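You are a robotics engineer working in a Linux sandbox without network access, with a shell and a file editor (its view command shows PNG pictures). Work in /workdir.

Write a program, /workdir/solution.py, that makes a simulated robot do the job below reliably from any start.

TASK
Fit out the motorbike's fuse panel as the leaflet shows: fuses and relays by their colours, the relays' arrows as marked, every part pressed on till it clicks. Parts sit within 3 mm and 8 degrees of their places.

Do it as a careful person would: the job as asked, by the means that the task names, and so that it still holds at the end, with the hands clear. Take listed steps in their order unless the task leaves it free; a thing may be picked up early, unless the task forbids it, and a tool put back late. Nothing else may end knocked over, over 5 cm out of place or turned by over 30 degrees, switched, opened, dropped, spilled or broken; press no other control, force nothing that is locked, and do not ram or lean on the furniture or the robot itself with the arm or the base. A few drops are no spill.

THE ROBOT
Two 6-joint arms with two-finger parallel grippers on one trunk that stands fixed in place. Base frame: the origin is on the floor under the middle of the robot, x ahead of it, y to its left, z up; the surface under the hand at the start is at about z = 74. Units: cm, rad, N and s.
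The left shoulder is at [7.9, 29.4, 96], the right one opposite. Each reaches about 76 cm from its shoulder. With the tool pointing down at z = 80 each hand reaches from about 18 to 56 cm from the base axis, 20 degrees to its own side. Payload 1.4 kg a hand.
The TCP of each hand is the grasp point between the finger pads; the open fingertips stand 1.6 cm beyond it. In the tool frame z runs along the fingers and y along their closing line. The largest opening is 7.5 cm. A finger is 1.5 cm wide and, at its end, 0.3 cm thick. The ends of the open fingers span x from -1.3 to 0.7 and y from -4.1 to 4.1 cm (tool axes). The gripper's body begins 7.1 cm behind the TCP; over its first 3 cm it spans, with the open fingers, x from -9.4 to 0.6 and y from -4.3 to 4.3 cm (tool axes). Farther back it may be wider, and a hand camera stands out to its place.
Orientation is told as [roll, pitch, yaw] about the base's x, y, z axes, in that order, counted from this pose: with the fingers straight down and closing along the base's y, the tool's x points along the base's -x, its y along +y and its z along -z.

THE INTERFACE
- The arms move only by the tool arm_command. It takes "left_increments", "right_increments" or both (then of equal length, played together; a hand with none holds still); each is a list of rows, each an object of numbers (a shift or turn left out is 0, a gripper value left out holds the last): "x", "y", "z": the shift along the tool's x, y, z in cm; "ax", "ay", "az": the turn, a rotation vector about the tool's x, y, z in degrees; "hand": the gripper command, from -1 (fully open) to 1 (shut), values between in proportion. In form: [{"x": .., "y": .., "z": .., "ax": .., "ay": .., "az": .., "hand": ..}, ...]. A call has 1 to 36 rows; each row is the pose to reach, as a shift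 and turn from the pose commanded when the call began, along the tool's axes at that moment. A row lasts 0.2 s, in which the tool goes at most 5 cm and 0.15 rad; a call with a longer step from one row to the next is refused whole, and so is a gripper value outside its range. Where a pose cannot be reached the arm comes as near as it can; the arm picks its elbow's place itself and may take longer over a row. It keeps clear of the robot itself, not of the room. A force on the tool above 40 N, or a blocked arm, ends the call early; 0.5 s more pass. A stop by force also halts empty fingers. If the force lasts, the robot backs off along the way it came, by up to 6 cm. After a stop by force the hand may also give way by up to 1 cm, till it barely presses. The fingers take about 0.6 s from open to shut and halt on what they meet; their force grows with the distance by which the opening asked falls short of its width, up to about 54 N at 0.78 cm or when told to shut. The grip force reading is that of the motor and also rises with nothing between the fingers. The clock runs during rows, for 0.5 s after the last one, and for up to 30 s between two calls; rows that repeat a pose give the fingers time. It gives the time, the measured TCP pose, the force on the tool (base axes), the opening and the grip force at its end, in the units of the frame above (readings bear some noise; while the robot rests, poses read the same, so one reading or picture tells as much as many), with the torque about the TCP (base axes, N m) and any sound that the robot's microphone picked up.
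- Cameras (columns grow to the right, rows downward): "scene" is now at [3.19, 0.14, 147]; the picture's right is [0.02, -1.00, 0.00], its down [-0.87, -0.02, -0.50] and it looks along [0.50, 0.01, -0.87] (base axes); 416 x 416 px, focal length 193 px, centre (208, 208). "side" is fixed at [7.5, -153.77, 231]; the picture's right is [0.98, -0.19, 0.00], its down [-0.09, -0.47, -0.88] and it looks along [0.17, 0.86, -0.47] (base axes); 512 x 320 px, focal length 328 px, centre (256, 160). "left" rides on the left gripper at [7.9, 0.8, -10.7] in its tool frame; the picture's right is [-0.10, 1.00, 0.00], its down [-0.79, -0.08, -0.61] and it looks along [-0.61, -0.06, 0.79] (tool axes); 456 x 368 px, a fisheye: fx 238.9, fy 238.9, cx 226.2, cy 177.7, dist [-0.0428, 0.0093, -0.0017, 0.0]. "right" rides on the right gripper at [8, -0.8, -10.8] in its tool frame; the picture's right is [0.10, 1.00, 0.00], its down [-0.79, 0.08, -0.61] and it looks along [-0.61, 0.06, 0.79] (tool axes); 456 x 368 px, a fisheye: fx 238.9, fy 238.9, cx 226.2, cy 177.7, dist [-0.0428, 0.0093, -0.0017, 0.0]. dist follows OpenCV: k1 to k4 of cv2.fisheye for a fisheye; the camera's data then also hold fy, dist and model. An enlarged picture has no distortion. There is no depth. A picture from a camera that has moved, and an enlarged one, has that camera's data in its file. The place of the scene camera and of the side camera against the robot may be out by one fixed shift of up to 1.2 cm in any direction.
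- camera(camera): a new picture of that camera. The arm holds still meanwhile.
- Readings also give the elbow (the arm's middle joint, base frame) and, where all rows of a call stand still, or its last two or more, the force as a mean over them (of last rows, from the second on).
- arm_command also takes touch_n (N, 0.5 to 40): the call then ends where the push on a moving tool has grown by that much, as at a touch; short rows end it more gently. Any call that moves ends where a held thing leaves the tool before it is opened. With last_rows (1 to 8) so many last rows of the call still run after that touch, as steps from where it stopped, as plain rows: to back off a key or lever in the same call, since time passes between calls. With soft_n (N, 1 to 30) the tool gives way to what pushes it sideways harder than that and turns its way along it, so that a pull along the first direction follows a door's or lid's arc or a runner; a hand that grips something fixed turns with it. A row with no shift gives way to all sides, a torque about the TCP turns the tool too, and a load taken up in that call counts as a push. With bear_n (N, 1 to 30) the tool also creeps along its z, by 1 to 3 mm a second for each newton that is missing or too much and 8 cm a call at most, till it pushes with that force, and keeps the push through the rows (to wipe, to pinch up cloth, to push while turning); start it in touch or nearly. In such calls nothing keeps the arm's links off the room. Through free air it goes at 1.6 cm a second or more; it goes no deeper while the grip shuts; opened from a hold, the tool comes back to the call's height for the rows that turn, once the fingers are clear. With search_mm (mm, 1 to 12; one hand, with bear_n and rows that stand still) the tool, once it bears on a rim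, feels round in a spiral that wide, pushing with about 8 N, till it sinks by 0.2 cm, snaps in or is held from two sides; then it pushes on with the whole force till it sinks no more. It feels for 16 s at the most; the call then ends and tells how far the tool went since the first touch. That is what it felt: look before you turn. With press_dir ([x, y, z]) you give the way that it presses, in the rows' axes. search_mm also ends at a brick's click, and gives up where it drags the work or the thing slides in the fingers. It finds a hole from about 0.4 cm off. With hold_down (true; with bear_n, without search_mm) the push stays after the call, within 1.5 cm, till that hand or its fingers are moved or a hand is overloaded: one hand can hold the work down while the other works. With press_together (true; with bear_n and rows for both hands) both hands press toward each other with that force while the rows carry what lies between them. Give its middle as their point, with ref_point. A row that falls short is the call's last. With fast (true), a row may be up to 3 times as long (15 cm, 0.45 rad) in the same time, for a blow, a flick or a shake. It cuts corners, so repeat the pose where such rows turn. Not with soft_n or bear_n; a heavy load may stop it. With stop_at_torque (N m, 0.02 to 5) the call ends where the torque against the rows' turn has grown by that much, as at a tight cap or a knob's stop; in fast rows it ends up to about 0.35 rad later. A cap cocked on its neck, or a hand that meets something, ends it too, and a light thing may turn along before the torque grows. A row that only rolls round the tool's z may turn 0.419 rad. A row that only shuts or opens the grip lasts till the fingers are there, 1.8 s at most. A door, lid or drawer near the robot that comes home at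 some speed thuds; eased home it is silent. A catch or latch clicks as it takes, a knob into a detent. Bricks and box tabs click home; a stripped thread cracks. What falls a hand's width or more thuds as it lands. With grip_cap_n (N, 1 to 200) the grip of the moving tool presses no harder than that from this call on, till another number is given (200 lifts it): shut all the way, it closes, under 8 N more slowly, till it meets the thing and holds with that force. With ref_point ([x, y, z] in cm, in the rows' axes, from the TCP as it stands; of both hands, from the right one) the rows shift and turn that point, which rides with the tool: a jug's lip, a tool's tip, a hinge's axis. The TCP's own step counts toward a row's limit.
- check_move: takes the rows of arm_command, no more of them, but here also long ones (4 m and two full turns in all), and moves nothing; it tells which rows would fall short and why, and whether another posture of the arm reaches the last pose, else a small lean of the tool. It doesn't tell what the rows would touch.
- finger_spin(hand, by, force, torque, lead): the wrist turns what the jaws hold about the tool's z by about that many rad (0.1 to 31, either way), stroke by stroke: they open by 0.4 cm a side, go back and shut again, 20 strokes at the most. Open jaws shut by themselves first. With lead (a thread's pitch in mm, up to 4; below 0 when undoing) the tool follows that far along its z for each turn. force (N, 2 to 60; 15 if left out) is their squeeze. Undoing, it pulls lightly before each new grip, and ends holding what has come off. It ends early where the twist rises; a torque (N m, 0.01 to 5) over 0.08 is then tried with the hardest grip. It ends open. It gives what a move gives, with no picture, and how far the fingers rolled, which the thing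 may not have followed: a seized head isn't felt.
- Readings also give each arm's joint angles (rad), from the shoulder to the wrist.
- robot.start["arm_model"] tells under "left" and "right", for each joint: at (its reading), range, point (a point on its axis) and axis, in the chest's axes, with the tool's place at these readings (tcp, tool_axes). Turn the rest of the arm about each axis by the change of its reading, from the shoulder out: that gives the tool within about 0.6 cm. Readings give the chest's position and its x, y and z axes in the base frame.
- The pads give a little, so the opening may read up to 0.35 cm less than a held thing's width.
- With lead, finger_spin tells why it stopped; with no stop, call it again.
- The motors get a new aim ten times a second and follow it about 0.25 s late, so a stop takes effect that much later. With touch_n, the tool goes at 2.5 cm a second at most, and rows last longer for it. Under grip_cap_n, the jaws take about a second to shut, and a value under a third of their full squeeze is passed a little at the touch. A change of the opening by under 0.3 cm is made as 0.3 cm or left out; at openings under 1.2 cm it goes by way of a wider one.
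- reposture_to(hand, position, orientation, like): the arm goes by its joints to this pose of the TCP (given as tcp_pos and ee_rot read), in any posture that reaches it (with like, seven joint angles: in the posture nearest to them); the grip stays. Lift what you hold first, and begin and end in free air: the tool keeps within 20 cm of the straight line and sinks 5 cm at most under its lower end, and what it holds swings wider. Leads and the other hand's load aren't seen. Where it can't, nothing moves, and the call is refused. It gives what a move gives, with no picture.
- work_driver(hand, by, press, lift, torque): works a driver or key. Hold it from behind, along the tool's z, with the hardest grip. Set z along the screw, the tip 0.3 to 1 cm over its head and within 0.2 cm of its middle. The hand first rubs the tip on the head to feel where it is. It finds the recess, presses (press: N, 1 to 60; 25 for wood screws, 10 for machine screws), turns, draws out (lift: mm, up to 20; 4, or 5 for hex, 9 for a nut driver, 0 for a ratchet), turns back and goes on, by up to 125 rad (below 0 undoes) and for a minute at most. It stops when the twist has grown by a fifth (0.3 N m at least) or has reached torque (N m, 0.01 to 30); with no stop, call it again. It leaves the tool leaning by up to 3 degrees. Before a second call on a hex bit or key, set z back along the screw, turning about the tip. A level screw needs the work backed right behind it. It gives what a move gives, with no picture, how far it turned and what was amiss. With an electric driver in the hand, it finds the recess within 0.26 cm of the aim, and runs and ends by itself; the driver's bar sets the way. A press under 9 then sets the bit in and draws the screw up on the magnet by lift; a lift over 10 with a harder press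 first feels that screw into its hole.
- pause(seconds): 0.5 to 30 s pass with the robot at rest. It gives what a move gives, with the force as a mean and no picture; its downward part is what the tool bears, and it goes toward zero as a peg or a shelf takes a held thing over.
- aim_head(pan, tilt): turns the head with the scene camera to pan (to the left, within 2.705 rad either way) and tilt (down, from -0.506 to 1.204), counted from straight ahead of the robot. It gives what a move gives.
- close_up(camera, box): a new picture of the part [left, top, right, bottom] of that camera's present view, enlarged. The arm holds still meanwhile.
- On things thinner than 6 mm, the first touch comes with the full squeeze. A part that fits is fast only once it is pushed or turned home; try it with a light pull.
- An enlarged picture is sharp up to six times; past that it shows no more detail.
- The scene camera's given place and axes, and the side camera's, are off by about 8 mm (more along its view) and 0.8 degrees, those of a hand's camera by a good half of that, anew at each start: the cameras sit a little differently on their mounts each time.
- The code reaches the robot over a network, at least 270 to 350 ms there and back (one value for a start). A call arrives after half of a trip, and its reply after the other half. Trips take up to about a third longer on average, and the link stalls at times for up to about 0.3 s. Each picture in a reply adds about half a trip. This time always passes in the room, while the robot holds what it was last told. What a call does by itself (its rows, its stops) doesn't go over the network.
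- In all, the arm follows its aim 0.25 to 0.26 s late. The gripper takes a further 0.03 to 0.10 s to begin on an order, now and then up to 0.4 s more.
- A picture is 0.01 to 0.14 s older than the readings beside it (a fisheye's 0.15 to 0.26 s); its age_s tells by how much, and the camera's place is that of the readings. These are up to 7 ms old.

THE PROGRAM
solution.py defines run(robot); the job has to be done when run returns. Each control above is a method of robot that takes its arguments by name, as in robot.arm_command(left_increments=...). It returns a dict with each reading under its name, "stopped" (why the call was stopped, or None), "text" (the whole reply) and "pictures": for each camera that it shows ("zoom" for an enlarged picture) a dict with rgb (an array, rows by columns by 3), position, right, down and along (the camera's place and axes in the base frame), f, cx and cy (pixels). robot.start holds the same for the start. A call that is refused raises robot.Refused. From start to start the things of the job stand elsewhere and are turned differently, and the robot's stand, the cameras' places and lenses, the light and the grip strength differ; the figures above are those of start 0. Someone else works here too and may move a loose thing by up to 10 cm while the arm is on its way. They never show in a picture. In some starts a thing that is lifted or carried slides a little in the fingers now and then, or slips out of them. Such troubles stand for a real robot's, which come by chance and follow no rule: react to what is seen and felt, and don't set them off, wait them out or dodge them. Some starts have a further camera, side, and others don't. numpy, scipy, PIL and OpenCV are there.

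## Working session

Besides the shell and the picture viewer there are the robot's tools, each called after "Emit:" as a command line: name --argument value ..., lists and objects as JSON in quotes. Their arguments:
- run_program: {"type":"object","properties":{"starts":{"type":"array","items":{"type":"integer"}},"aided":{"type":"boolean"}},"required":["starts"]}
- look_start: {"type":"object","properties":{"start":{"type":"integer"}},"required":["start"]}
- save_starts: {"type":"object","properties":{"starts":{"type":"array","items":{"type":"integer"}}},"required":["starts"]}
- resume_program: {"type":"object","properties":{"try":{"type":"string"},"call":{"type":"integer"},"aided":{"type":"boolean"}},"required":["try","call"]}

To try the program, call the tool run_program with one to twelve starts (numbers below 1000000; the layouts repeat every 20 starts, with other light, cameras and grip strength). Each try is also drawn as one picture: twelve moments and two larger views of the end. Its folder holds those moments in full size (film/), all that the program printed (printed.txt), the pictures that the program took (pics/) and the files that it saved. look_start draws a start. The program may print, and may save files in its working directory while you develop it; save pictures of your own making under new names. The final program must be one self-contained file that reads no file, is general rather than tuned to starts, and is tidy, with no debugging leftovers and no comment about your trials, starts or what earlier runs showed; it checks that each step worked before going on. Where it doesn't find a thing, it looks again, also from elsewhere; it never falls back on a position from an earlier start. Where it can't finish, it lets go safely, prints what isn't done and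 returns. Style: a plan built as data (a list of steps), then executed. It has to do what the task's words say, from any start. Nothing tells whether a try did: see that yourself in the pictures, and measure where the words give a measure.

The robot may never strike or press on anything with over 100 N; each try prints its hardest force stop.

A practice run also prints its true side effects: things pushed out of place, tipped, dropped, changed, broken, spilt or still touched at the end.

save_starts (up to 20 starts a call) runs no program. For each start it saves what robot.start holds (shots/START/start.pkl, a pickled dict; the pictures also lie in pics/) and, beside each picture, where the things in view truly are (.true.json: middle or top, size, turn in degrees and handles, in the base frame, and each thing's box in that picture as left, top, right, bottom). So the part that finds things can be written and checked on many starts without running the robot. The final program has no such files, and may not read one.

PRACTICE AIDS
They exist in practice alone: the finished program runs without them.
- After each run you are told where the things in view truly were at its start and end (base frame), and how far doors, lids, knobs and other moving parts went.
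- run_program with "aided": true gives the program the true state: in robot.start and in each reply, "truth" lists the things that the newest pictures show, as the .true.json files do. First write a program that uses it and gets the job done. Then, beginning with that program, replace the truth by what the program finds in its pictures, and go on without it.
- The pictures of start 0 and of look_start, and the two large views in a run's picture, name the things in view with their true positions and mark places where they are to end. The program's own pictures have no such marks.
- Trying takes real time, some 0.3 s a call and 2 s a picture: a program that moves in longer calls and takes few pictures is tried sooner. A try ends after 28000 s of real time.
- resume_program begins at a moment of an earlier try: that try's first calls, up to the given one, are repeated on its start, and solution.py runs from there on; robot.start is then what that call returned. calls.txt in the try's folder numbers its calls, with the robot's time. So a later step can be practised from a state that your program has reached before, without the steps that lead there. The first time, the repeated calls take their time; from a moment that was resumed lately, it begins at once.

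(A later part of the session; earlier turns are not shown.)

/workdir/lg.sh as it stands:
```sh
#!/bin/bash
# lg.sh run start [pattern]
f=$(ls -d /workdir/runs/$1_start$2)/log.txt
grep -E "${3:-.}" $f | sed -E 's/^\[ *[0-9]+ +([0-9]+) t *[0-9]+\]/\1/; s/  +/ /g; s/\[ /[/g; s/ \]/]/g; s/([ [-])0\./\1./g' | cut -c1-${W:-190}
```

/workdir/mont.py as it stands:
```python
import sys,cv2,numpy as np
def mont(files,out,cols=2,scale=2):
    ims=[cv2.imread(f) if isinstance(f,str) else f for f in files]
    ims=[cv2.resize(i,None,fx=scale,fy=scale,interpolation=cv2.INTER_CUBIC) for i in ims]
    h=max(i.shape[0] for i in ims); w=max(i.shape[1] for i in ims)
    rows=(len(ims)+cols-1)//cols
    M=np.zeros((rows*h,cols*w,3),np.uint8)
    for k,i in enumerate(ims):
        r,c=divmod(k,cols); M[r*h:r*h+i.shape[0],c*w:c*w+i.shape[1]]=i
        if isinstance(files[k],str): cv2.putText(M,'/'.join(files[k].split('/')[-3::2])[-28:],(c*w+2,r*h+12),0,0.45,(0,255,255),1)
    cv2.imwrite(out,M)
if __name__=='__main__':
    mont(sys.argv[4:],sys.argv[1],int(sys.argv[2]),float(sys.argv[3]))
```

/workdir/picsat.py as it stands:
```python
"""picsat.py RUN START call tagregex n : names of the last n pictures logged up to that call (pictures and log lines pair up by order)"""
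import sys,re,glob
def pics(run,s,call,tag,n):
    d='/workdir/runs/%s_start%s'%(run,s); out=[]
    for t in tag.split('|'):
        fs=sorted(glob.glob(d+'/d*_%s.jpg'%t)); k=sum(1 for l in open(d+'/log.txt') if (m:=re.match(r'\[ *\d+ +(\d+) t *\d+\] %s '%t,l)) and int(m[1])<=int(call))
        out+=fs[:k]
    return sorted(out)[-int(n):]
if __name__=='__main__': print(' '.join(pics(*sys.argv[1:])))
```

Emit:
run_program --starts '[75,76,77,78,79,82,84,90,85,81,108,92]'

```text
start 75: the program ran to its end; ended at 1762 s after 899 calls; force stops 0; side effects: none; picture: runs/047_start75/film.png
truly, at the start (base frame, cm): yellow blade fuse middle [38.2, 26.8, 74.3], turned -166.0 degrees; red blade fuse middle [41.9, 13.9, 74.3], turned -173.0 degrees; blue blade fuse middle [24.8, 14.5, 74.3], turned -77.0 degrees; green blade fuse middle [23.9, 0.0, 74.3], turned -107.0 degrees; white relay middle [59.6, 11.6, 76.0], turned -14.0 degrees; blue relay middle [50.7, 23.3, 75.4], turned -25.0 degrees; flasher can middle [49.2, -14.2, 75.5], turned 79.0 degrees; red ignition unit middle [34.2, -8.4, 75.2], turned 128.0 degrees; clear fuse lid middle [26.3, -8.8, 75.2], turned -79.0 degrees; orange blade fuse middle [31.5, 12.0, 76.3], turned -90.0 degrees; flasher stand middle [41.9, -17.1, 75.2], turned -105.0 degrees; fuse stand middle [31.5, 12.0, 75.0], turned -90.0 degrees; relay stand middle [52.3, 17.6, 75.2], turned -110.0 degrees; float chamber lid middle [53.7, 36.2, 77.2], turned -90.0 degrees; brass float middle [60.2, 31.5, 77.8], turned -90.0 degrees
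truly, at the end (base frame, cm): yellow blade fuse middle [42.4, 1.1, 78.7], turned 90.0 degrees; red blade fuse middle [42.4, 5.9, 78.7], turned 90.0 degrees; blue blade fuse middle [42.4, 8.3, 78.7], turned 90.0 degrees; green blade fuse middle [42.4, 3.5, 78.7], turned 90.0 degrees; white relay middle [49.6, 7.4, 78.6], turned -90.0 degrees; blue relay middle [49.6, 0.9, 78.6], turned -90.0 degrees; flasher can middle [49.6, -5.9, 78.9], turned 90.0 degrees; red ignition unit middle [42.4, -5.9, 80.1], turned 90.0 degrees; clear fuse lid middle [42.4, 4.7, 78.8], turned -90.0 degrees; float chamber lid middle [53.7, 36.2, 77.2], turned -90.0 degrees; black carburettor top middle [59.0, 41.5, 77.2], turned -90.0 degrees

start 76: the program ran to its end; ended at 2127 s after 1134 calls; force stops 0; side effects: none; picture: runs/047_start76/film.png
truly, at the start (base frame, cm): yellow blade fuse middle [46.5, 19.1, 74.3], turned 75.0 degrees; red blade fuse middle [47.6, 32.1, 74.3], turned -97.0 degrees; blue blade fuse middle [47.1, 11.0, 74.3], turned 5.0 degrees; green blade fuse middle [36.5, 12.9, 74.3], turned 124.0 degrees; white relay middle [59.5, 28.7, 75.4], turned -12.0 degrees; blue relay middle [53.9, 29.9, 75.4], turned -141.0 degrees; flasher can middle [60.1, -18.2, 76.3], turned -164.0 degrees; red ignition unit middle [43.7, -16.5, 75.2], turned -165.0 degrees; clear fuse lid middle [39.1, 1.5, 75.2], turned -54.0 degrees; orange blade fuse middle [41.5, 17.0, 76.3], turned -90.0 degrees; fuse stand middle [41.5, 17.0, 75.0], turned -90.0 degrees; flasher stand middle [56.3, -13.4, 75.2], turned -88.0 degrees
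truly, at the end (base frame, cm): yellow blade fuse middle [52.4, 6.1, 78.7], turned 90.0 degrees; red blade fuse middle [52.4, 10.9, 78.7], turned -90.0 degrees; blue blade fuse middle [52.4, 13.3, 78.7], turned -90.0 degrees; green blade fuse middle [52.4, 8.5, 78.7], turned 90.0 degrees; white relay middle [59.6, 12.5, 78.6], turned -90.0 degrees; blue relay middle [59.6, 5.9, 78.6], turned -90.0 degrees; flasher can middle [59.6, -0.9, 78.9], turned 90.0 degrees; red ignition unit middle [52.4, -0.9, 80.1], turned -90.0 degrees; clear fuse lid middle [52.4, 9.7, 78.8], turned 90.0 degrees

start 77: the program ran to its end; ended at 1685 s after 886 calls; force stops 0; side effects: none; picture: runs/047_start77/film.png
truly, at the start (base frame, cm): yellow blade fuse middle [40.1, 29.4, 74.3], turned -121.0 degrees; red blade fuse middle [43.0, 35.4, 74.3], turned -97.0 degrees; blue blade fuse middle [41.9, 17.9, 74.3], turned -89.0 degrees; green blade fuse middle [38.5, 6.0, 74.3], turned -112.0 degrees; white relay middle [55.4, 18.6, 75.8], turned 90.0 degrees; blue relay middle [50.2, 32.5, 75.4], turned -24.0 degrees; flasher can middle [39.2, -0.2, 75.5], turned 124.0 degrees; red ignition unit middle [32.3, -1.5, 75.2], turned -91.0 degrees; clear fuse lid middle [36.9, -12.6, 75.2], turned -41.0 degrees; orange blade fuse middle [36.5, 17.0, 76.3], turned -90.0 degrees; fuse stand middle [36.5, 17.0, 75.0], turned -90.0 degrees; flasher stand middle [51.0, -12.5, 75.2], turned -90.0 degrees; relay stand middle [51.0, 23.5, 75.2], turned -90.0 degrees
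truly, at the end (base frame, cm): yellow blade fuse middle [47.4, 6.1, 78.7], turned -90.0 degrees; red blade fuse middle [47.4, 10.9, 78.7], turned 90.0 degrees; blue blade fuse middle [47.4, 13.3, 78.7], turned -90.0 degrees; green blade fuse middle [47.4, 8.5, 78.7], turned 90.0 degrees; white relay middle [54.6, 12.5, 78.6], turned -90.0 degrees; blue relay middle [54.6, 5.9, 78.6], turned -90.0 degrees; flasher can middle [54.6, -0.9, 78.9], turned 90.0 degrees; red ignition unit middle [47.4, -0.9, 80.1], turned 90.0 degrees; clear fuse lid middle [47.4, 9.7, 78.8], turned -90.0 degrees; float chamber lid middle [58.7, 41.2, 77.2], turned -90.0 degrees

start 78: the program ran to its end; ended at 1640 s after 838 calls; force stops 1, the hardest at 40 N; side effects: none; picture: runs/047_start78/film.png
truly, at the start (base frame, cm): yellow blade fuse middle [30.5, 27.4, 74.3], turned -5.0 degrees; red blade fuse middle [30.4, 18.7, 74.3], turned 87.0 degrees; blue blade fuse middle [33.4, 13.0, 75.1], turned 178.0 degrees; green blade fuse middle [29.4, 6.5, 74.3], turned -97.0 degrees; white relay middle [52.3, 24.6, 75.4], turned -114.0 degrees; blue relay middle [45.5, 18.1, 76.0], turned 90.0 degrees; flasher can middle [30.6, 0.7, 75.5], turned 153.0 degrees; red ignition unit middle [23.0, -1.5, 75.2], turned -57.0 degrees; clear fuse lid middle [24.4, -13.5, 75.2], turned 176.0 degrees; relay stand middle [41.0, 23.5, 75.2], turned -90.0 degrees; orange blade fuse middle [26.5, 17.0, 76.3], turned -90.0 degrees; fuse stand middle [26.5, 17.0, 75.0], turned -90.0 degrees; flasher stand middle [41.0, -12.5, 75.2], turned -90.0 degrees; float chamber lid middle [48.7, 41.2, 77.2], turned -90.0 degrees; brass float middle [55.2, 36.5, 77.8], turned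 -90.0 degrees; carburettor parts board middle [55.5, 41.5, 77.0], turned -90.0 degrees
truly, at the end (base frame, cm): yellow blade fuse middle [37.4, 6.1, 78.7], turned 90.0 degrees; red blade fuse middle [37.4, 10.9, 78.7], turned -90.0 degrees; blue blade fuse middle [37.4, 13.3, 78.7], turned -90.0 degrees; green blade fuse middle [37.4, 8.5, 78.7], turned -90.0 degrees; white relay middle [44.6, 12.5, 78.6], turned -90.0 degrees; blue relay middle [44.6, 5.9, 78.6], turned -90.0 degrees; flasher can middle [44.6, -0.9, 78.9], turned -90.0 degrees; red ignition unit middle [37.4, -0.9, 80.1], turned 90.0 degrees; clear fuse lid middle [37.4, 9.7, 78.8], turned 90.0 degrees; float chamber lid middle [48.7, 41.2, 77.2], turned -90.0 degrees; black carburettor top middle [54.0, 46.5, 77.2], turned -90.0 degrees; carburettor parts board middle [55.5, 41.5, 77.0], turned -90.0 degrees; brass float middle [55.2, 36.5, 77.8], turned -90.0 degrees; throttle slide middle [61.7, 47.3, 77.5], turned -115.0 degrees; relay stand middle [41.0, 23.5, 75.2], turned -90.0 degrees

start 79: the program ran to its end; ended at 1639 s after 877 calls; force stops 0; side effects: none; picture: runs/047_start79/film.png
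truly, at the start (base frame, cm): yellow blade fuse middle [42.1, 21.0, 74.3], turned 7.0 degrees; red blade fuse middle [36.6, 21.6, 74.3], turned 9.0 degrees; blue blade fuse middle [41.5, 3.6, 76.3], turned -90.0 degrees; green blade fuse middle [32.5, 7.6, 74.3], turned 135.0 degrees; white relay middle [60.6, 17.7, 75.4], turned -8.0 degrees; blue relay middle [49.1, 22.3, 75.4], turned 51.0 degrees; flasher can middle [62.6, -28.6, 75.5], turned 141.0 degrees; red ignition unit middle [44.5, -25.2, 75.2], turned 48.0 degrees; clear fuse lid middle [40.1, -14.4, 75.2], turned -17.0 degrees; orange blade fuse middle [41.5, 7.0, 76.3], turned -90.0 degrees; fuse stand middle [41.5, 7.0, 75.0], turned -90.0 degrees; flasher stand middle [56.0, -22.5, 75.2], turned -90.0 degrees; float chamber lid middle [63.7, 31.2, 77.2], turned -90.0 degrees
truly, at the end (base frame, cm): yellow blade fuse middle [52.4, -3.9, 78.7], turned -90.0 degrees; red blade fuse middle [52.4, 0.9, 78.7], turned 90.0 degrees; blue blade fuse middle [52.4, 3.3, 78.7], turned -90.0 degrees; green blade fuse middle [52.4, -1.5, 78.7], turned 90.0 degrees; white relay middle [59.6, 2.4, 78.6], turned -90.0 degrees; blue relay middle [59.6, -4.1, 78.6], turned -90.0 degrees; flasher can middle [59.6, -10.9, 78.9], turned -90.0 degrees; red ignition unit middle [52.4, -10.9, 80.1], turned -90.0 degrees; clear fuse lid middle [52.4, -0.3, 78.8], turned 90.0 degrees

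start 82: the program ran to its end; ended at 1795 s after 968 calls; force stops 0; side effects: none; picture: runs/047_start82/film.png
truly, at the start (base frame, cm): yellow blade fuse middle [31.3, 36.8, 74.3], turned 144.0 degrees; red blade fuse middle [38.0, 26.9, 74.3], turned 3.0 degrees; blue blade fuse middle [31.9, 8.0, 74.3], turned 77.0 degrees; green blade fuse middle [35.3, 15.0, 74.3], turned -146.0 degrees; white relay middle [58.0, 31.3, 75.4], turned 131.0 degrees; blue relay middle [41.1, 35.3, 75.4], turned 33.0 degrees; flasher can middle [54.4, 3.9, 77.0], turned 94.0 degrees; red ignition unit middle [24.4, 16.2, 75.2], turned -103.0 degrees; clear fuse lid middle [30.9, -8.7, 75.2], turned -6.0 degrees; orange blade fuse middle [31.5, 22.0, 76.3], turned -90.0 degrees; fuse stand middle [31.5, 22.0, 75.0], turned -90.0 degrees; flasher stand middle [46.0, -7.5, 75.2], turned -90.0 degrees; relay stand middle [49.3, 26.9, 75.2], turned -90.0 degrees; float chamber lid middle [53.7, 46.2, 77.2], turned -90.0 degrees; brass float middle [60.2, 41.5, 77.8], turned -90.0 degrees; carburettor parts board middle [60.5, 46.5, 77.0], turned -90.0 degrees
truly, at the end (base frame, cm): yellow blade fuse middle [42.5, 11.1, 78.8], turned 90.0 degrees; red blade fuse middle [42.5, 15.9, 78.8], turned 90.0 degrees; blue blade fuse middle [42.4, 18.3, 78.7], turned 90.0 degrees; green blade fuse middle [42.4, 13.5, 78.7], turned -90.0 degrees; white relay middle [49.6, 17.5, 78.6], turned -90.0 degrees; blue relay middle [49.6, 10.9, 78.6], turned -90.0 degrees; flasher can middle [49.6, 4.1, 78.9], turned -90.0 degrees; red ignition unit middle [42.4, 4.1, 80.1], turned -90.0 degrees; clear fuse lid middle [42.4, 14.7, 78.8], turned -90.0 degrees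; float chamber lid middle [53.7, 46.2, 77.2], turned -90.0 degrees; black carburettor top middle [59.0, 51.5, 77.2], turned -90.0 degrees; orange blade fuse middle [31.5, 22.0, 76.3], turned -90.0 degrees; fuse stand middle [31.5, 22.0, 75.0], turned -90.0 degrees; brass float middle [60.2, 41.5, 77.8], turned -90.0 degrees; carburettor parts board middle [60.5, 46.5, 77.0], turned -90.0 degrees; relay stand middle [49.3, 26.9, 75.2], turned -90.0 degrees

start 84: the program ran to its end; ended at 2196 s after 1130 calls; force stops 0; side effects: none; picture: runs/047_start84/film.png
truly, at the start (base frame, cm): yellow blade fuse middle [42.0, 42.7, 74.3], turned -90.0 degrees; red blade fuse middle [25.8, 28.0, 74.3], turned -79.0 degrees; blue blade fuse middle [42.1, 38.7, 74.3], turned -68.0 degrees; green blade fuse middle [38.2, 21.3, 75.1], turned 128.0 degrees; white relay middle [55.0, 38.2, 75.4], turned -136.0 degrees; blue relay middle [47.5, 39.9, 75.4], turned -165.0 degrees; flasher can middle [28.7, 1.9, 75.5], turned -60.0 degrees; red ignition unit middle [36.8, 13.9, 75.3], turned -92.0 degrees; clear fuse lid middle [27.5, 11.2, 75.2], turned 102.0 degrees; orange blade fuse middle [31.5, 27.0, 76.3], turned -90.0 degrees; fuse stand middle [31.5, 27.0, 75.0], turned -90.0 degrees; relay stand middle [46.6, 32.7, 75.2], turned -88.0 degrees; flasher stand middle [46.0, -2.5, 75.2], turned -90.0 degrees; float chamber lid middle [53.7, 51.2, 77.2], turned -90.0 degrees; brass float middle [60.2, 46.5, 77.8], turned -90.0 degrees; carburettor parts board middle [60.5, 51.5, 77.0], turned -90.0 degrees
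truly, at the end (base frame, cm): yellow blade fuse middle [42.4, 16.1, 78.7], turned -90.0 degrees; red blade fuse middle [42.4, 20.9, 78.7], turned -90.0 degrees; blue blade fuse middle [42.4, 23.3, 78.7], turned -90.0 degrees; green blade fuse middle [42.4, 18.5, 78.7], turned -90.0 degrees; white relay middle [49.6, 22.5, 78.6], turned -90.0 degrees; blue relay middle [49.6, 15.9, 78.6], turned -89.0 degrees; flasher can middle [49.6, 9.1, 78.9], turned -90.0 degrees; red ignition unit middle [42.4, 9.1, 80.1], turned 90.0 degrees; clear fuse lid middle [42.4, 19.7, 78.8], turned 90.0 degrees; float chamber lid middle [53.7, 51.2, 77.2], turned -90.0 degrees; orange blade fuse middle [31.5, 27.0, 76.3], turned -90.0 degrees; fuse stand middle [31.5, 27.0, 75.0], turned -90.0 degrees; relay stand middle [46.6, 32.7, 75.2], turned -88.0 degrees; black carburettor top middle [59.0, 56.5, 77.2], turned -90.0 degrees; brass float middle [60.2, 46.5, 77.8], turned -90.0 degrees; carburettor parts board middle [60.5, 51.5, 77.0], turned -90.0 degrees

start 90: the program ran to its end; ended at 1738 s after 931 calls; force stops 0; side effects: none; picture: runs/047_start90/film.png
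truly, at the start (base frame, cm): yellow blade fuse middle [40.6, 29.3, 74.3], turned 162.0 degrees; red blade fuse middle [46.5, 26.0, 74.3], turned 44.0 degrees; blue blade fuse middle [30.9, 20.0, 74.3], turned 109.0 degrees; green blade fuse middle [30.9, -2.9, 74.3], turned 168.0 degrees; white relay middle [61.3, 15.1, 75.4], turned 149.0 degrees; blue relay middle [41.8, 16.9, 75.4], turned -77.0 degrees; flasher can middle [59.3, -7.2, 77.1], turned -92.0 degrees; red ignition unit middle [49.2, -23.3, 75.2], turned -179.0 degrees; clear fuse lid middle [36.5, -16.0, 75.2], turned -18.0 degrees; orange blade fuse middle [36.5, 12.0, 76.3], turned -90.0 degrees; fuse stand middle [36.5, 12.0, 75.0], turned -90.0 degrees; relay stand middle [51.0, 18.5, 75.2], turned -90.0 degrees; float chamber lid middle [58.7, 36.2, 77.2], turned -90.0 degrees; flasher stand middle [51.0, -17.5, 75.2], turned -90.0 degrees; brass float middle [65.2, 31.5, 77.8], turned -90.0 degrees; black carburettor top middle [64.0, 41.5, 77.2], turned -90.0 degrees
truly, at the end (base frame, cm): yellow blade fuse middle [47.4, 1.1, 78.7], turned 90.0 degrees; red blade fuse middle [47.4, 5.9, 78.7], turned -90.0 degrees; blue blade fuse middle [47.4, 8.3, 78.7], turned 90.0 degrees; green blade fuse middle [47.4, 3.5, 78.7], turned 90.0 degrees; white relay middle [54.6, 7.5, 78.6], turned -89.0 degrees; blue relay middle [54.6, 0.9, 78.6], turned -90.0 degrees; flasher can middle [54.6, -5.9, 78.9], turned 91.0 degrees; red ignition unit middle [47.4, -5.9, 80.1], turned 90.0 degrees; clear fuse lid middle [47.4, 4.7, 78.8], turned 90.0 degrees

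start 85: the program ran to its end; ended at 2257 s after 1199 calls; force stops 1, the hardest at 40 N; side effects: none; picture: runs/047_start85/film.png
truly, at the start (base frame, cm): yellow blade fuse middle [33.1, 23.8, 74.3], turned 80.0 degrees; red blade fuse middle [39.4, 29.7, 74.3], turned -170.0 degrees; blue blade fuse middle [31.2, 7.5, 74.3], turned -59.0 degrees; green blade fuse middle [30.0, 14.8, 74.3], turned 175.0 degrees; white relay middle [57.6, 12.2, 76.2], turned 90.0 degrees; blue relay middle [42.5, 21.5, 75.4], turned 36.0 degrees; flasher can middle [58.7, -15.3, 75.5], turned 3.0 degrees; red ignition unit middle [39.8, -11.2, 75.2], turned -117.0 degrees; clear fuse lid middle [35.3, -3.1, 75.2], turned -15.0 degrees; orange blade fuse middle [36.5, 12.0, 76.3], turned -90.0 degrees; fuse stand middle [36.5, 12.0, 75.0], turned -90.0 degrees; relay stand middle [51.1, 17.3, 75.2], turned -89.0 degrees; flasher stand middle [50.6, -19.5, 75.2], turned -85.0 degrees; float chamber lid middle [58.7, 36.2, 77.2], turned -90.0 degrees; brass float middle [65.2, 31.5, 77.8], turned -90.0 degrees
truly, at the end (base frame, cm): yellow blade fuse middle [47.4, 1.1, 78.7], turned 90.0 degrees; red blade fuse middle [47.4, 5.9, 78.7], turned 90.0 degrees; blue blade fuse middle [47.5, 8.3, 78.7], turned 90.0 degrees; green blade fuse middle [47.4, 3.5, 78.7], turned -90.0 degrees; white relay middle [54.6, 7.5, 78.6], turned -89.0 degrees; blue relay middle [54.6, 0.8, 78.6], turned -90.0 degrees; flasher can middle [54.6, -5.9, 78.9], turned -90.0 degrees; red ignition unit middle [47.4, -5.9, 80.1], turned -90.0 degrees; clear fuse lid middle [47.4, 4.7, 78.8], turned -89.0 degrees

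start 81: the program ran to its end; ended at 2147 s after 1053 calls; force stops 0; side effects: none; picture: runs/047_start81/film.png
truly, at the start (base frame, cm): yellow blade fuse middle [27.3, 40.6, 74.3], turned -26.0 degrees; red blade fuse middle [21.4, 28.6, 74.3], turned -8.0 degrees; blue blade fuse middle [32.6, 24.4, 74.6], turned 172.0 degrees; green blade fuse middle [28.3, 7.1, 74.3], turned 90.0 degrees; white relay middle [49.5, 34.0, 75.4], turned -70.0 degrees; blue relay middle [42.0, 38.5, 75.4], turned 25.0 degrees; flasher can middle [51.8, -3.3, 75.5], turned -108.0 degrees; red ignition unit middle [24.4, -4.6, 75.2], turned 99.0 degrees; clear fuse lid middle [22.6, 8.9, 75.2], turned -73.0 degrees; flasher stand middle [36.1, -4.3, 75.2], turned -88.0 degrees; orange blade fuse middle [26.5, 27.0, 76.3], turned -90.0 degrees; relay stand middle [40.9, 33.7, 75.2], turned -88.0 degrees; fuse stand middle [26.5, 27.0, 75.0], turned -90.0 degrees; float chamber lid middle [48.7, 51.2, 77.2], turned -90.0 degrees; brass float middle [55.2, 46.5, 77.8], turned -90.0 degrees; black carburettor top middle [54.0, 56.5, 77.2], turned -90.0 degrees
truly, at the end (base frame, cm): yellow blade fuse middle [37.4, 16.1, 78.7], turned -90.0 degrees; red blade fuse middle [21.4, 28.6, 74.3], turned -8.0 degrees; blue blade fuse middle [37.4, 23.3, 78.7], turned 90.0 degrees; green blade fuse middle [37.4, 18.5, 78.7], turned 90.0 degrees; white relay middle [44.6, 22.5, 78.6], turned -89.0 degrees; blue relay middle [44.6, 15.9, 78.6], turned -90.0 degrees; flasher can middle [44.6, 9.1, 78.9], turned 90.0 degrees; red ignition unit middle [37.4, 9.1, 80.1], turned 90.0 degrees; clear fuse lid middle [37.4, 19.7, 78.8], turned 90.0 degrees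; float chamber lid middle [48.7, 51.2, 77.2], turned -90.0 degrees; black carburettor top middle [54.0, 56.5, 77.2], turned -90.0 degrees; relay stand middle [40.9, 33.7, 75.2], turned -88.0 degrees; orange blade fuse middle [26.5, 27.0, 76.3], turned -90.0 degrees; brass float middle [55.2, 46.5, 77.8], turned -90.0 degrees; fuse stand middle [26.5, 27.0, 75.0], turned -90.0 degrees; carburettor parts board middle [55.5, 51.5, 77.0], turned -90.0 degrees
FAILED fit the red fuse the red fuse is nowhere to be seen

start 108: the program ran to its end; ended at 2008 s after 1048 calls; force stops 0; side effects: none; picture: runs/047_start108/film.png
truly, at the start (base frame, cm): yellow blade fuse middle [45.5, 37.4, 74.3], turned -159.0 degrees; red blade fuse middle [39.3, 33.7, 74.3], turned -149.0 degrees; blue blade fuse middle [46.5, 16.4, 74.3], turned -108.0 degrees; green blade fuse middle [36.2, 16.1, 74.3], turned 51.0 degrees; white relay middle [51.8, 34.5, 75.4], turned 57.0 degrees; blue relay middle [51.2, 22.9, 76.1], turned 90.0 degrees; flasher can middle [67.4, -9.7, 75.5], turned 91.0 degrees; red ignition unit middle [35.7, 6.6, 75.2], turned 44.0 degrees; clear fuse lid middle [38.7, -5.8, 75.2], turned -133.0 degrees; orange blade fuse middle [41.5, 22.0, 76.3], turned -90.0 degrees; fuse stand middle [41.5, 22.0, 75.0], turned -90.0 degrees; relay stand middle [57.9, 27.7, 75.2], turned -88.0 degrees; flasher stand middle [56.0, -7.5, 75.2], turned -90.0 degrees; float chamber lid middle [63.7, 46.2, 77.2], turned -90.0 degrees
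truly, at the end (base frame, cm): yellow blade fuse middle [52.4, 11.1, 78.7], turned 90.0 degrees; red blade fuse middle [52.4, 15.9, 78.7], turned -90.0 degrees; blue blade fuse middle [52.4, 18.3, 78.7], turned -90.0 degrees; green blade fuse middle [52.4, 13.5, 78.7], turned -90.0 degrees; white relay middle [59.6, 17.5, 78.6], turned -90.0 degrees; blue relay middle [59.6, 10.9, 78.6], turned -90.0 degrees; flasher can middle [59.6, 4.1, 78.9], turned -89.0 degrees; red ignition unit middle [52.4, 4.1, 80.1], turned -90.0 degrees; clear fuse lid middle [52.4, 14.7, 78.8], turned 90.0 degrees; orange blade fuse middle [41.5, 22.0, 76.3], turned -90.0 degrees

start 92: the program ran to its end; ended at 1816 s after 942 calls; force stops 0; side effects: none; picture: runs/047_start92/film.png
truly, at the start (base frame, cm): yellow blade fuse middle [41.9, 29.1, 74.3], turned 33.0 degrees; red blade fuse middle [43.7, 34.1, 74.3], turned -146.0 degrees; blue blade fuse middle [30.3, 16.1, 74.3], turned -67.0 degrees; green blade fuse middle [32.0, 2.1, 74.3], turned 99.0 degrees; white relay middle [52.6, 22.5, 77.4], turned -94.0 degrees; blue relay middle [49.2, 30.4, 75.4], turned -95.0 degrees; flasher can middle [67.1, 4.2, 75.5], turned -156.0 degrees; red ignition unit middle [44.4, -18.3, 75.2], turned -2.0 degrees; clear fuse lid middle [34.1, -13.8, 75.2], turned -177.0 degrees; orange blade fuse middle [36.5, 17.0, 76.3], turned -90.0 degrees; fuse stand middle [36.5, 17.0, 75.0], turned -90.0 degrees; relay stand middle [48.8, 22.8, 75.2], turned -94.0 degrees; flasher stand middle [51.0, -12.5, 75.2], turned -90.0 degrees; float chamber lid middle [58.7, 41.2, 77.2], turned -90.0 degrees; brass float middle [65.2, 36.5, 77.8], turned -90.0 degrees
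truly, at the end (base frame, cm): yellow blade fuse middle [47.4, 6.1, 78.7], turned -90.0 degrees; red blade fuse middle [47.4, 10.9, 78.7], turned 90.0 degrees; blue blade fuse middle [47.4, 13.3, 78.8], turned -90.0 degrees; green blade fuse middle [47.4, 8.5, 78.7], turned 90.0 degrees; white relay middle [54.6, 12.5, 78.6], turned -90.0 degrees; blue relay middle [54.6, 5.9, 78.6], turned -90.0 degrees; flasher can middle [54.6, -0.9, 78.9], turned -90.0 degrees; red ignition unit middle [47.4, -0.9, 80.1], turned -90.0 degrees; clear fuse lid middle [47.4, 9.7, 78.8], turned -90.0 degrees; float chamber lid middle [58.7, 41.2, 77.2], turned -90.0 degrees
```

```bash
cd /workdir; W=200 ./lg.sh 047 81 | awk '/fit the red fuse/{p=1} /fit the blue fuse/{p=0} p' | head -70; W=200 ./lg.sh 047 81 "spot red"| head -3
```

```text
667 ===== fit the red fuse
670 leaflet 84.97 [19.05 . . . . 2.9] 2.0
673 identify red fuse .9 [-.99 .14 .]
674 stand fuse stand .71 [-.04 .06 .06 -.05 -.01 .18]
677 identify red fuse .79 [-.99 .15 .]
677 confirm red fuse [.83 .51 .83 .52] [-19.85 12.99 .63] [-.99 .15 .01]
677 chain red fuse inf [] []
677 chain red fuse inf [] []
677 awkward left .09 .44 [3. -97.21 .86 .04 -.17 .06] 7.57
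677 awkward right 10.28 .07 [3. -97.97 1.04 .44 -17.54 10.55] 18.25
680 look red fuse .77 867 .99 [-19.93 13.06 .47] [.06 .16 .09 -.13 -.17 -.58]
683 look red fuse .02 1004 .29 [-19.92 13.12 .47] [.06 . -. . -.03 -.02]
683 TROUBLE the red fuse is not where it was seen 
688 leaflet 84.93 [19.05 . . . . 2.9] 2.0
688 spot red fuse .43 [-19.64 13.17 .28]
691 identify red fuse .9 [-.99 .15 .01]
692 stand fuse stand .74 [-.03 -.04 .02 -.03 -.01 -.26]
695 identify red fuse .85 [-.99 .14 -.01]
695 confirm red fuse [.86 .54 .86 .53] [-19.84 12.98 .52] [-.99 .15 .]
695 chain red fuse inf [] []
695 chain red fuse inf [] []
695 awkward left .19 .4 [3. -97.67 .9 .16 -.21 .15] 7.89
695 awkward right 9.17 .08 [3. -98.57 .85 .07 -15.85 8.84] 18.81
698 look red fuse .78 874 .99 [-19.94 13.07 .41] [.08 .1 .11 -.15 -.14 .45]
700 look red fuse .02 1012 .29 [-19.94 12.92 .44] [-.15 -.03 -.02 -.01 .15 -.06]
700 TROUBLE the red fuse is not where it was seen 
705 leaflet 84.91 [19.05 . . . . 2.9] 2.0
705 spot red fuse .26 [-19.64 13.17 .28]
708 identify red fuse .9 [-.99 .15 .]
709 stand fuse stand .8 [-.05 .01 .03 -.02 -.01 .05]
712 identify red fuse .76 [-.99 .14 .03]
712 confirm red fuse [.83 .57 .82 .57] [-19.87 12.97 .63] [-.99 .14 .03]
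712 chain red fuse inf [] []
712 chain red fuse inf [] []
712 awkward left .1 .41 [3. -96.16 .91 .04 -.58 .13] 7.74
712 awkward right 22.98 -.85 [3. -92.31 1.21 .04 -.43 .06] 4.01
715 look red fuse .77 880 .99 [-19.97 13.08 .47] [.09 .16 .11 -.9 .06 -.79]
717 look red fuse .02 1008 .29 [-19.9 13.07 .55] [-. -.08 -.07 -.03 .01 -.]
717 TROUBLE the red fuse is not where it was seen 
722 leaflet 84.94 [19.05 . . . . 2.9] 2.0
722 spot red fuse .15 [-19.64 13.17 .28]
725 identify red fuse .89 [-.99 .15 .01]
726 stand fuse stand .77 [.02 .16 . -.01 -.01 -.08]
729 identify red fuse .8 [-.99 .15 -.]
729 confirm red fuse [.85 .58 .85 .55] [-19.85 13.09 .54] [-.99 .15 .]
729 chain red fuse inf [] []
729 chain red fuse inf [] []
729 awkward left .23 .4 [3. -97.02 .86 .14 -.39 .47] 7.32
729 awkward right 22.98 -.85 [3. -94.63 1.29 .1 .03 .01] 5.06
732 look red fuse .76 877 .99 [-19.95 13.05 .42] [-.05 .12 .09 -.16 -.14 -.65]
734 look red fuse .02 1021 .29 [-19.92 12.95 .42] [-.1 . -.04 -.01 .05 -.04]
734 TROUBLE the red fuse is not where it was seen 
739 leaflet 84.97 [19.05 . . . . 2.9] 2.0
739 spot red fuse .12 None
739 spot red fuse .12 None
742 spot red fuse .15 None
745 spot red fuse .15 None
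748 spot red fuse .15 None
751 spot red fuse .15 None
754 spot red fuse .15 None
757 spot red fuse .15 None
757 TROUBLE the red fuse is nowhere to be seen 
760 leaflet 84.94 [19.05 . . . . 2.9] 2.0
760 spot red fuse .12 None
760 spot red fuse .12 None
763 spot red fuse .15 None
767 spot red fuse .15 None
771 spot red fuse .15 None
774 spot red fuse .15 None
777 spot red fuse .15 None
9 spot red fuse .72 [-19.64 13.17 .28]
688 spot red fuse .43 [-19.64 13.17 .28]
705 spot red fuse .26 [-19.64 13.17 .28]
```

```bash
cd /workdir && for s in 75 76 77 78 79 82 84 90 85 108 92; do echo "== $s"; W=110 ./lg.sh 047 $s "TROUBLE|FAILED|TEXT|resting" | grep -vE "heard: snap|camera taken" ; done; ls runs/047_start81/*survey.jpg runs/047_start81/*search.jpg | tr '\n' ' ' | sed 's#runs/047_start81/##g'
```

```text
== 75
96 resting blue relay [3.55] [-.9 -.44 . -11.49 -.92 1.43] .0
590 TROUBLE the green fuse is not made out in the left hand 
591 resting green fuse [4.58] [.51 -.86 . -12.07 -1.81 1.32] .35
== 76
476 TROUBLE the ignition unit has slid in the left hand 
504 resting ignition unit [3.38] [. . -1. -17.81 -13.65 3.6] .0
565 TROUBLE the ignition unit has slid in the right hand 
614 resting ignition unit [2.26] [-. . 1. -18. -14.05 1.22] .0
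969 resting blue fuse [6.66 4.43] [-.52 .85 . -11.22 -11.63 .45] .15
== 77
660 TROUBLE the red fuse has slid in the left hand 
== 78
688 TROUBLE the left hand missed the blue fuse 
== 79
306 TROUBLE the right hand missed the flasher can 
== 82
235 TROUBLE the left arm finds no clear way 
387 TEXT arm_command right hand out of reach, approached as far as the arm can: row 3 (row 3: the arm would me
420 TROUBLE the flasher can did not find its socket 
== 84
560 TROUBLE the left hand missed the green fuse 
623 TROUBLE the green fuse has slid in the right hand 
680 TROUBLE the green fuse did not find its socket 
823 resting red fuse [12.62 6.85 7.09 12.27 20.97 20.99 21.06 21.15 18.84 21.21] [.87 .5 . -12.41 -15.53 .47] 
835 TROUBLE the red fuse is not where it was seen 
986 TROUBLE the blue fuse is not made out in the right hand 
987 resting blue fuse [6.06] [.62 .79 . -11.86 -.31 1.42] .46
== 90
90 resting blue relay [3.26] [.02 -1. . -12.61 -1.62 1.43] .0
== 85
210 resting blue relay [4.39] [-. -. 1. -18.57 -10.04 1.12] .0
366 resting blue relay [4.13] [-.96 -.27 . -18.83 -8.81 1.52] .09
472 TROUBLE the blue relay did not find its socket 
732 TROUBLE the left arm was stopped: stopped in row 5 (left hand): the held thing left the tool; the commande
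== 108
100 resting blue relay [4.53] [-.98 .19 . -11.51 -1.09 1.43] .0
319 TROUBLE the flasher can is not where it was seen 
559 TROUBLE the yellow fuse has slid in the right hand 
570 TROUBLE the yellow fuse has slid in the right hand 
580 TROUBLE the yellow fuse has slid in the right hand 
581 resting yellow fuse [4.88] [. -. -1. -14.85 -5.34 1.23] .0
== 92
306 TROUBLE the left arm was stopped: stopped in row 7 (left hand): the held thing left the tool; the commande
d002_survey.jpg d023_survey.jpg d061_survey.jpg d097_survey.jpg d122_survey.jpg d148_survey.jpg d150_survey.jpg d192_survey.jpg d218_survey.jpg d224_survey.jpg d230_survey.jpg d236_survey.jpg d242_survey.jpg d243_search.jpg d244_search.jpg d245_search.jpg d246_search.jpg d247_search.jpg d248_search.jpg d249_survey.jpg d250_search.jpg d251_search.jpg d252_search.jpg d253_search.jpg d254_search.jpg d255_search.jpg d256_survey.jpg d257_search.jpg d258_search.jpg d259_search.jpg d260_search.jpg d261_search.jpg d262_search.jpg d263_survey.jpg d264_search.jpg d265_search.jpg d266_search.jpg d267_search.jpg d268_search.jpg d269_search.jpg d270_survey.jpg d271_search.jpg d272_search.jpg d273_search.jpg d274_search.jpg d275_search.jpg d276_search.jpg d277_survey.jpg d278_search.jpg d279_search.jpg d280_search.jpg d281_search.jpg d282_search.jpg d283_search.jpg d284_survey.jpg d285_search.jpg d286_search.jpg d287_search.jpg d288_search.jpg d289_search.jpg d290_search.jpg d291_survey.jpg d298_survey.jpg d324_survey.jpg 
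```

```bash
cd /workdir && python3 mont.py /tmp/m.png 4 0.7 $(python3 picsat.py 047 81 700 "look" 4)
```

```text
(no output)
```

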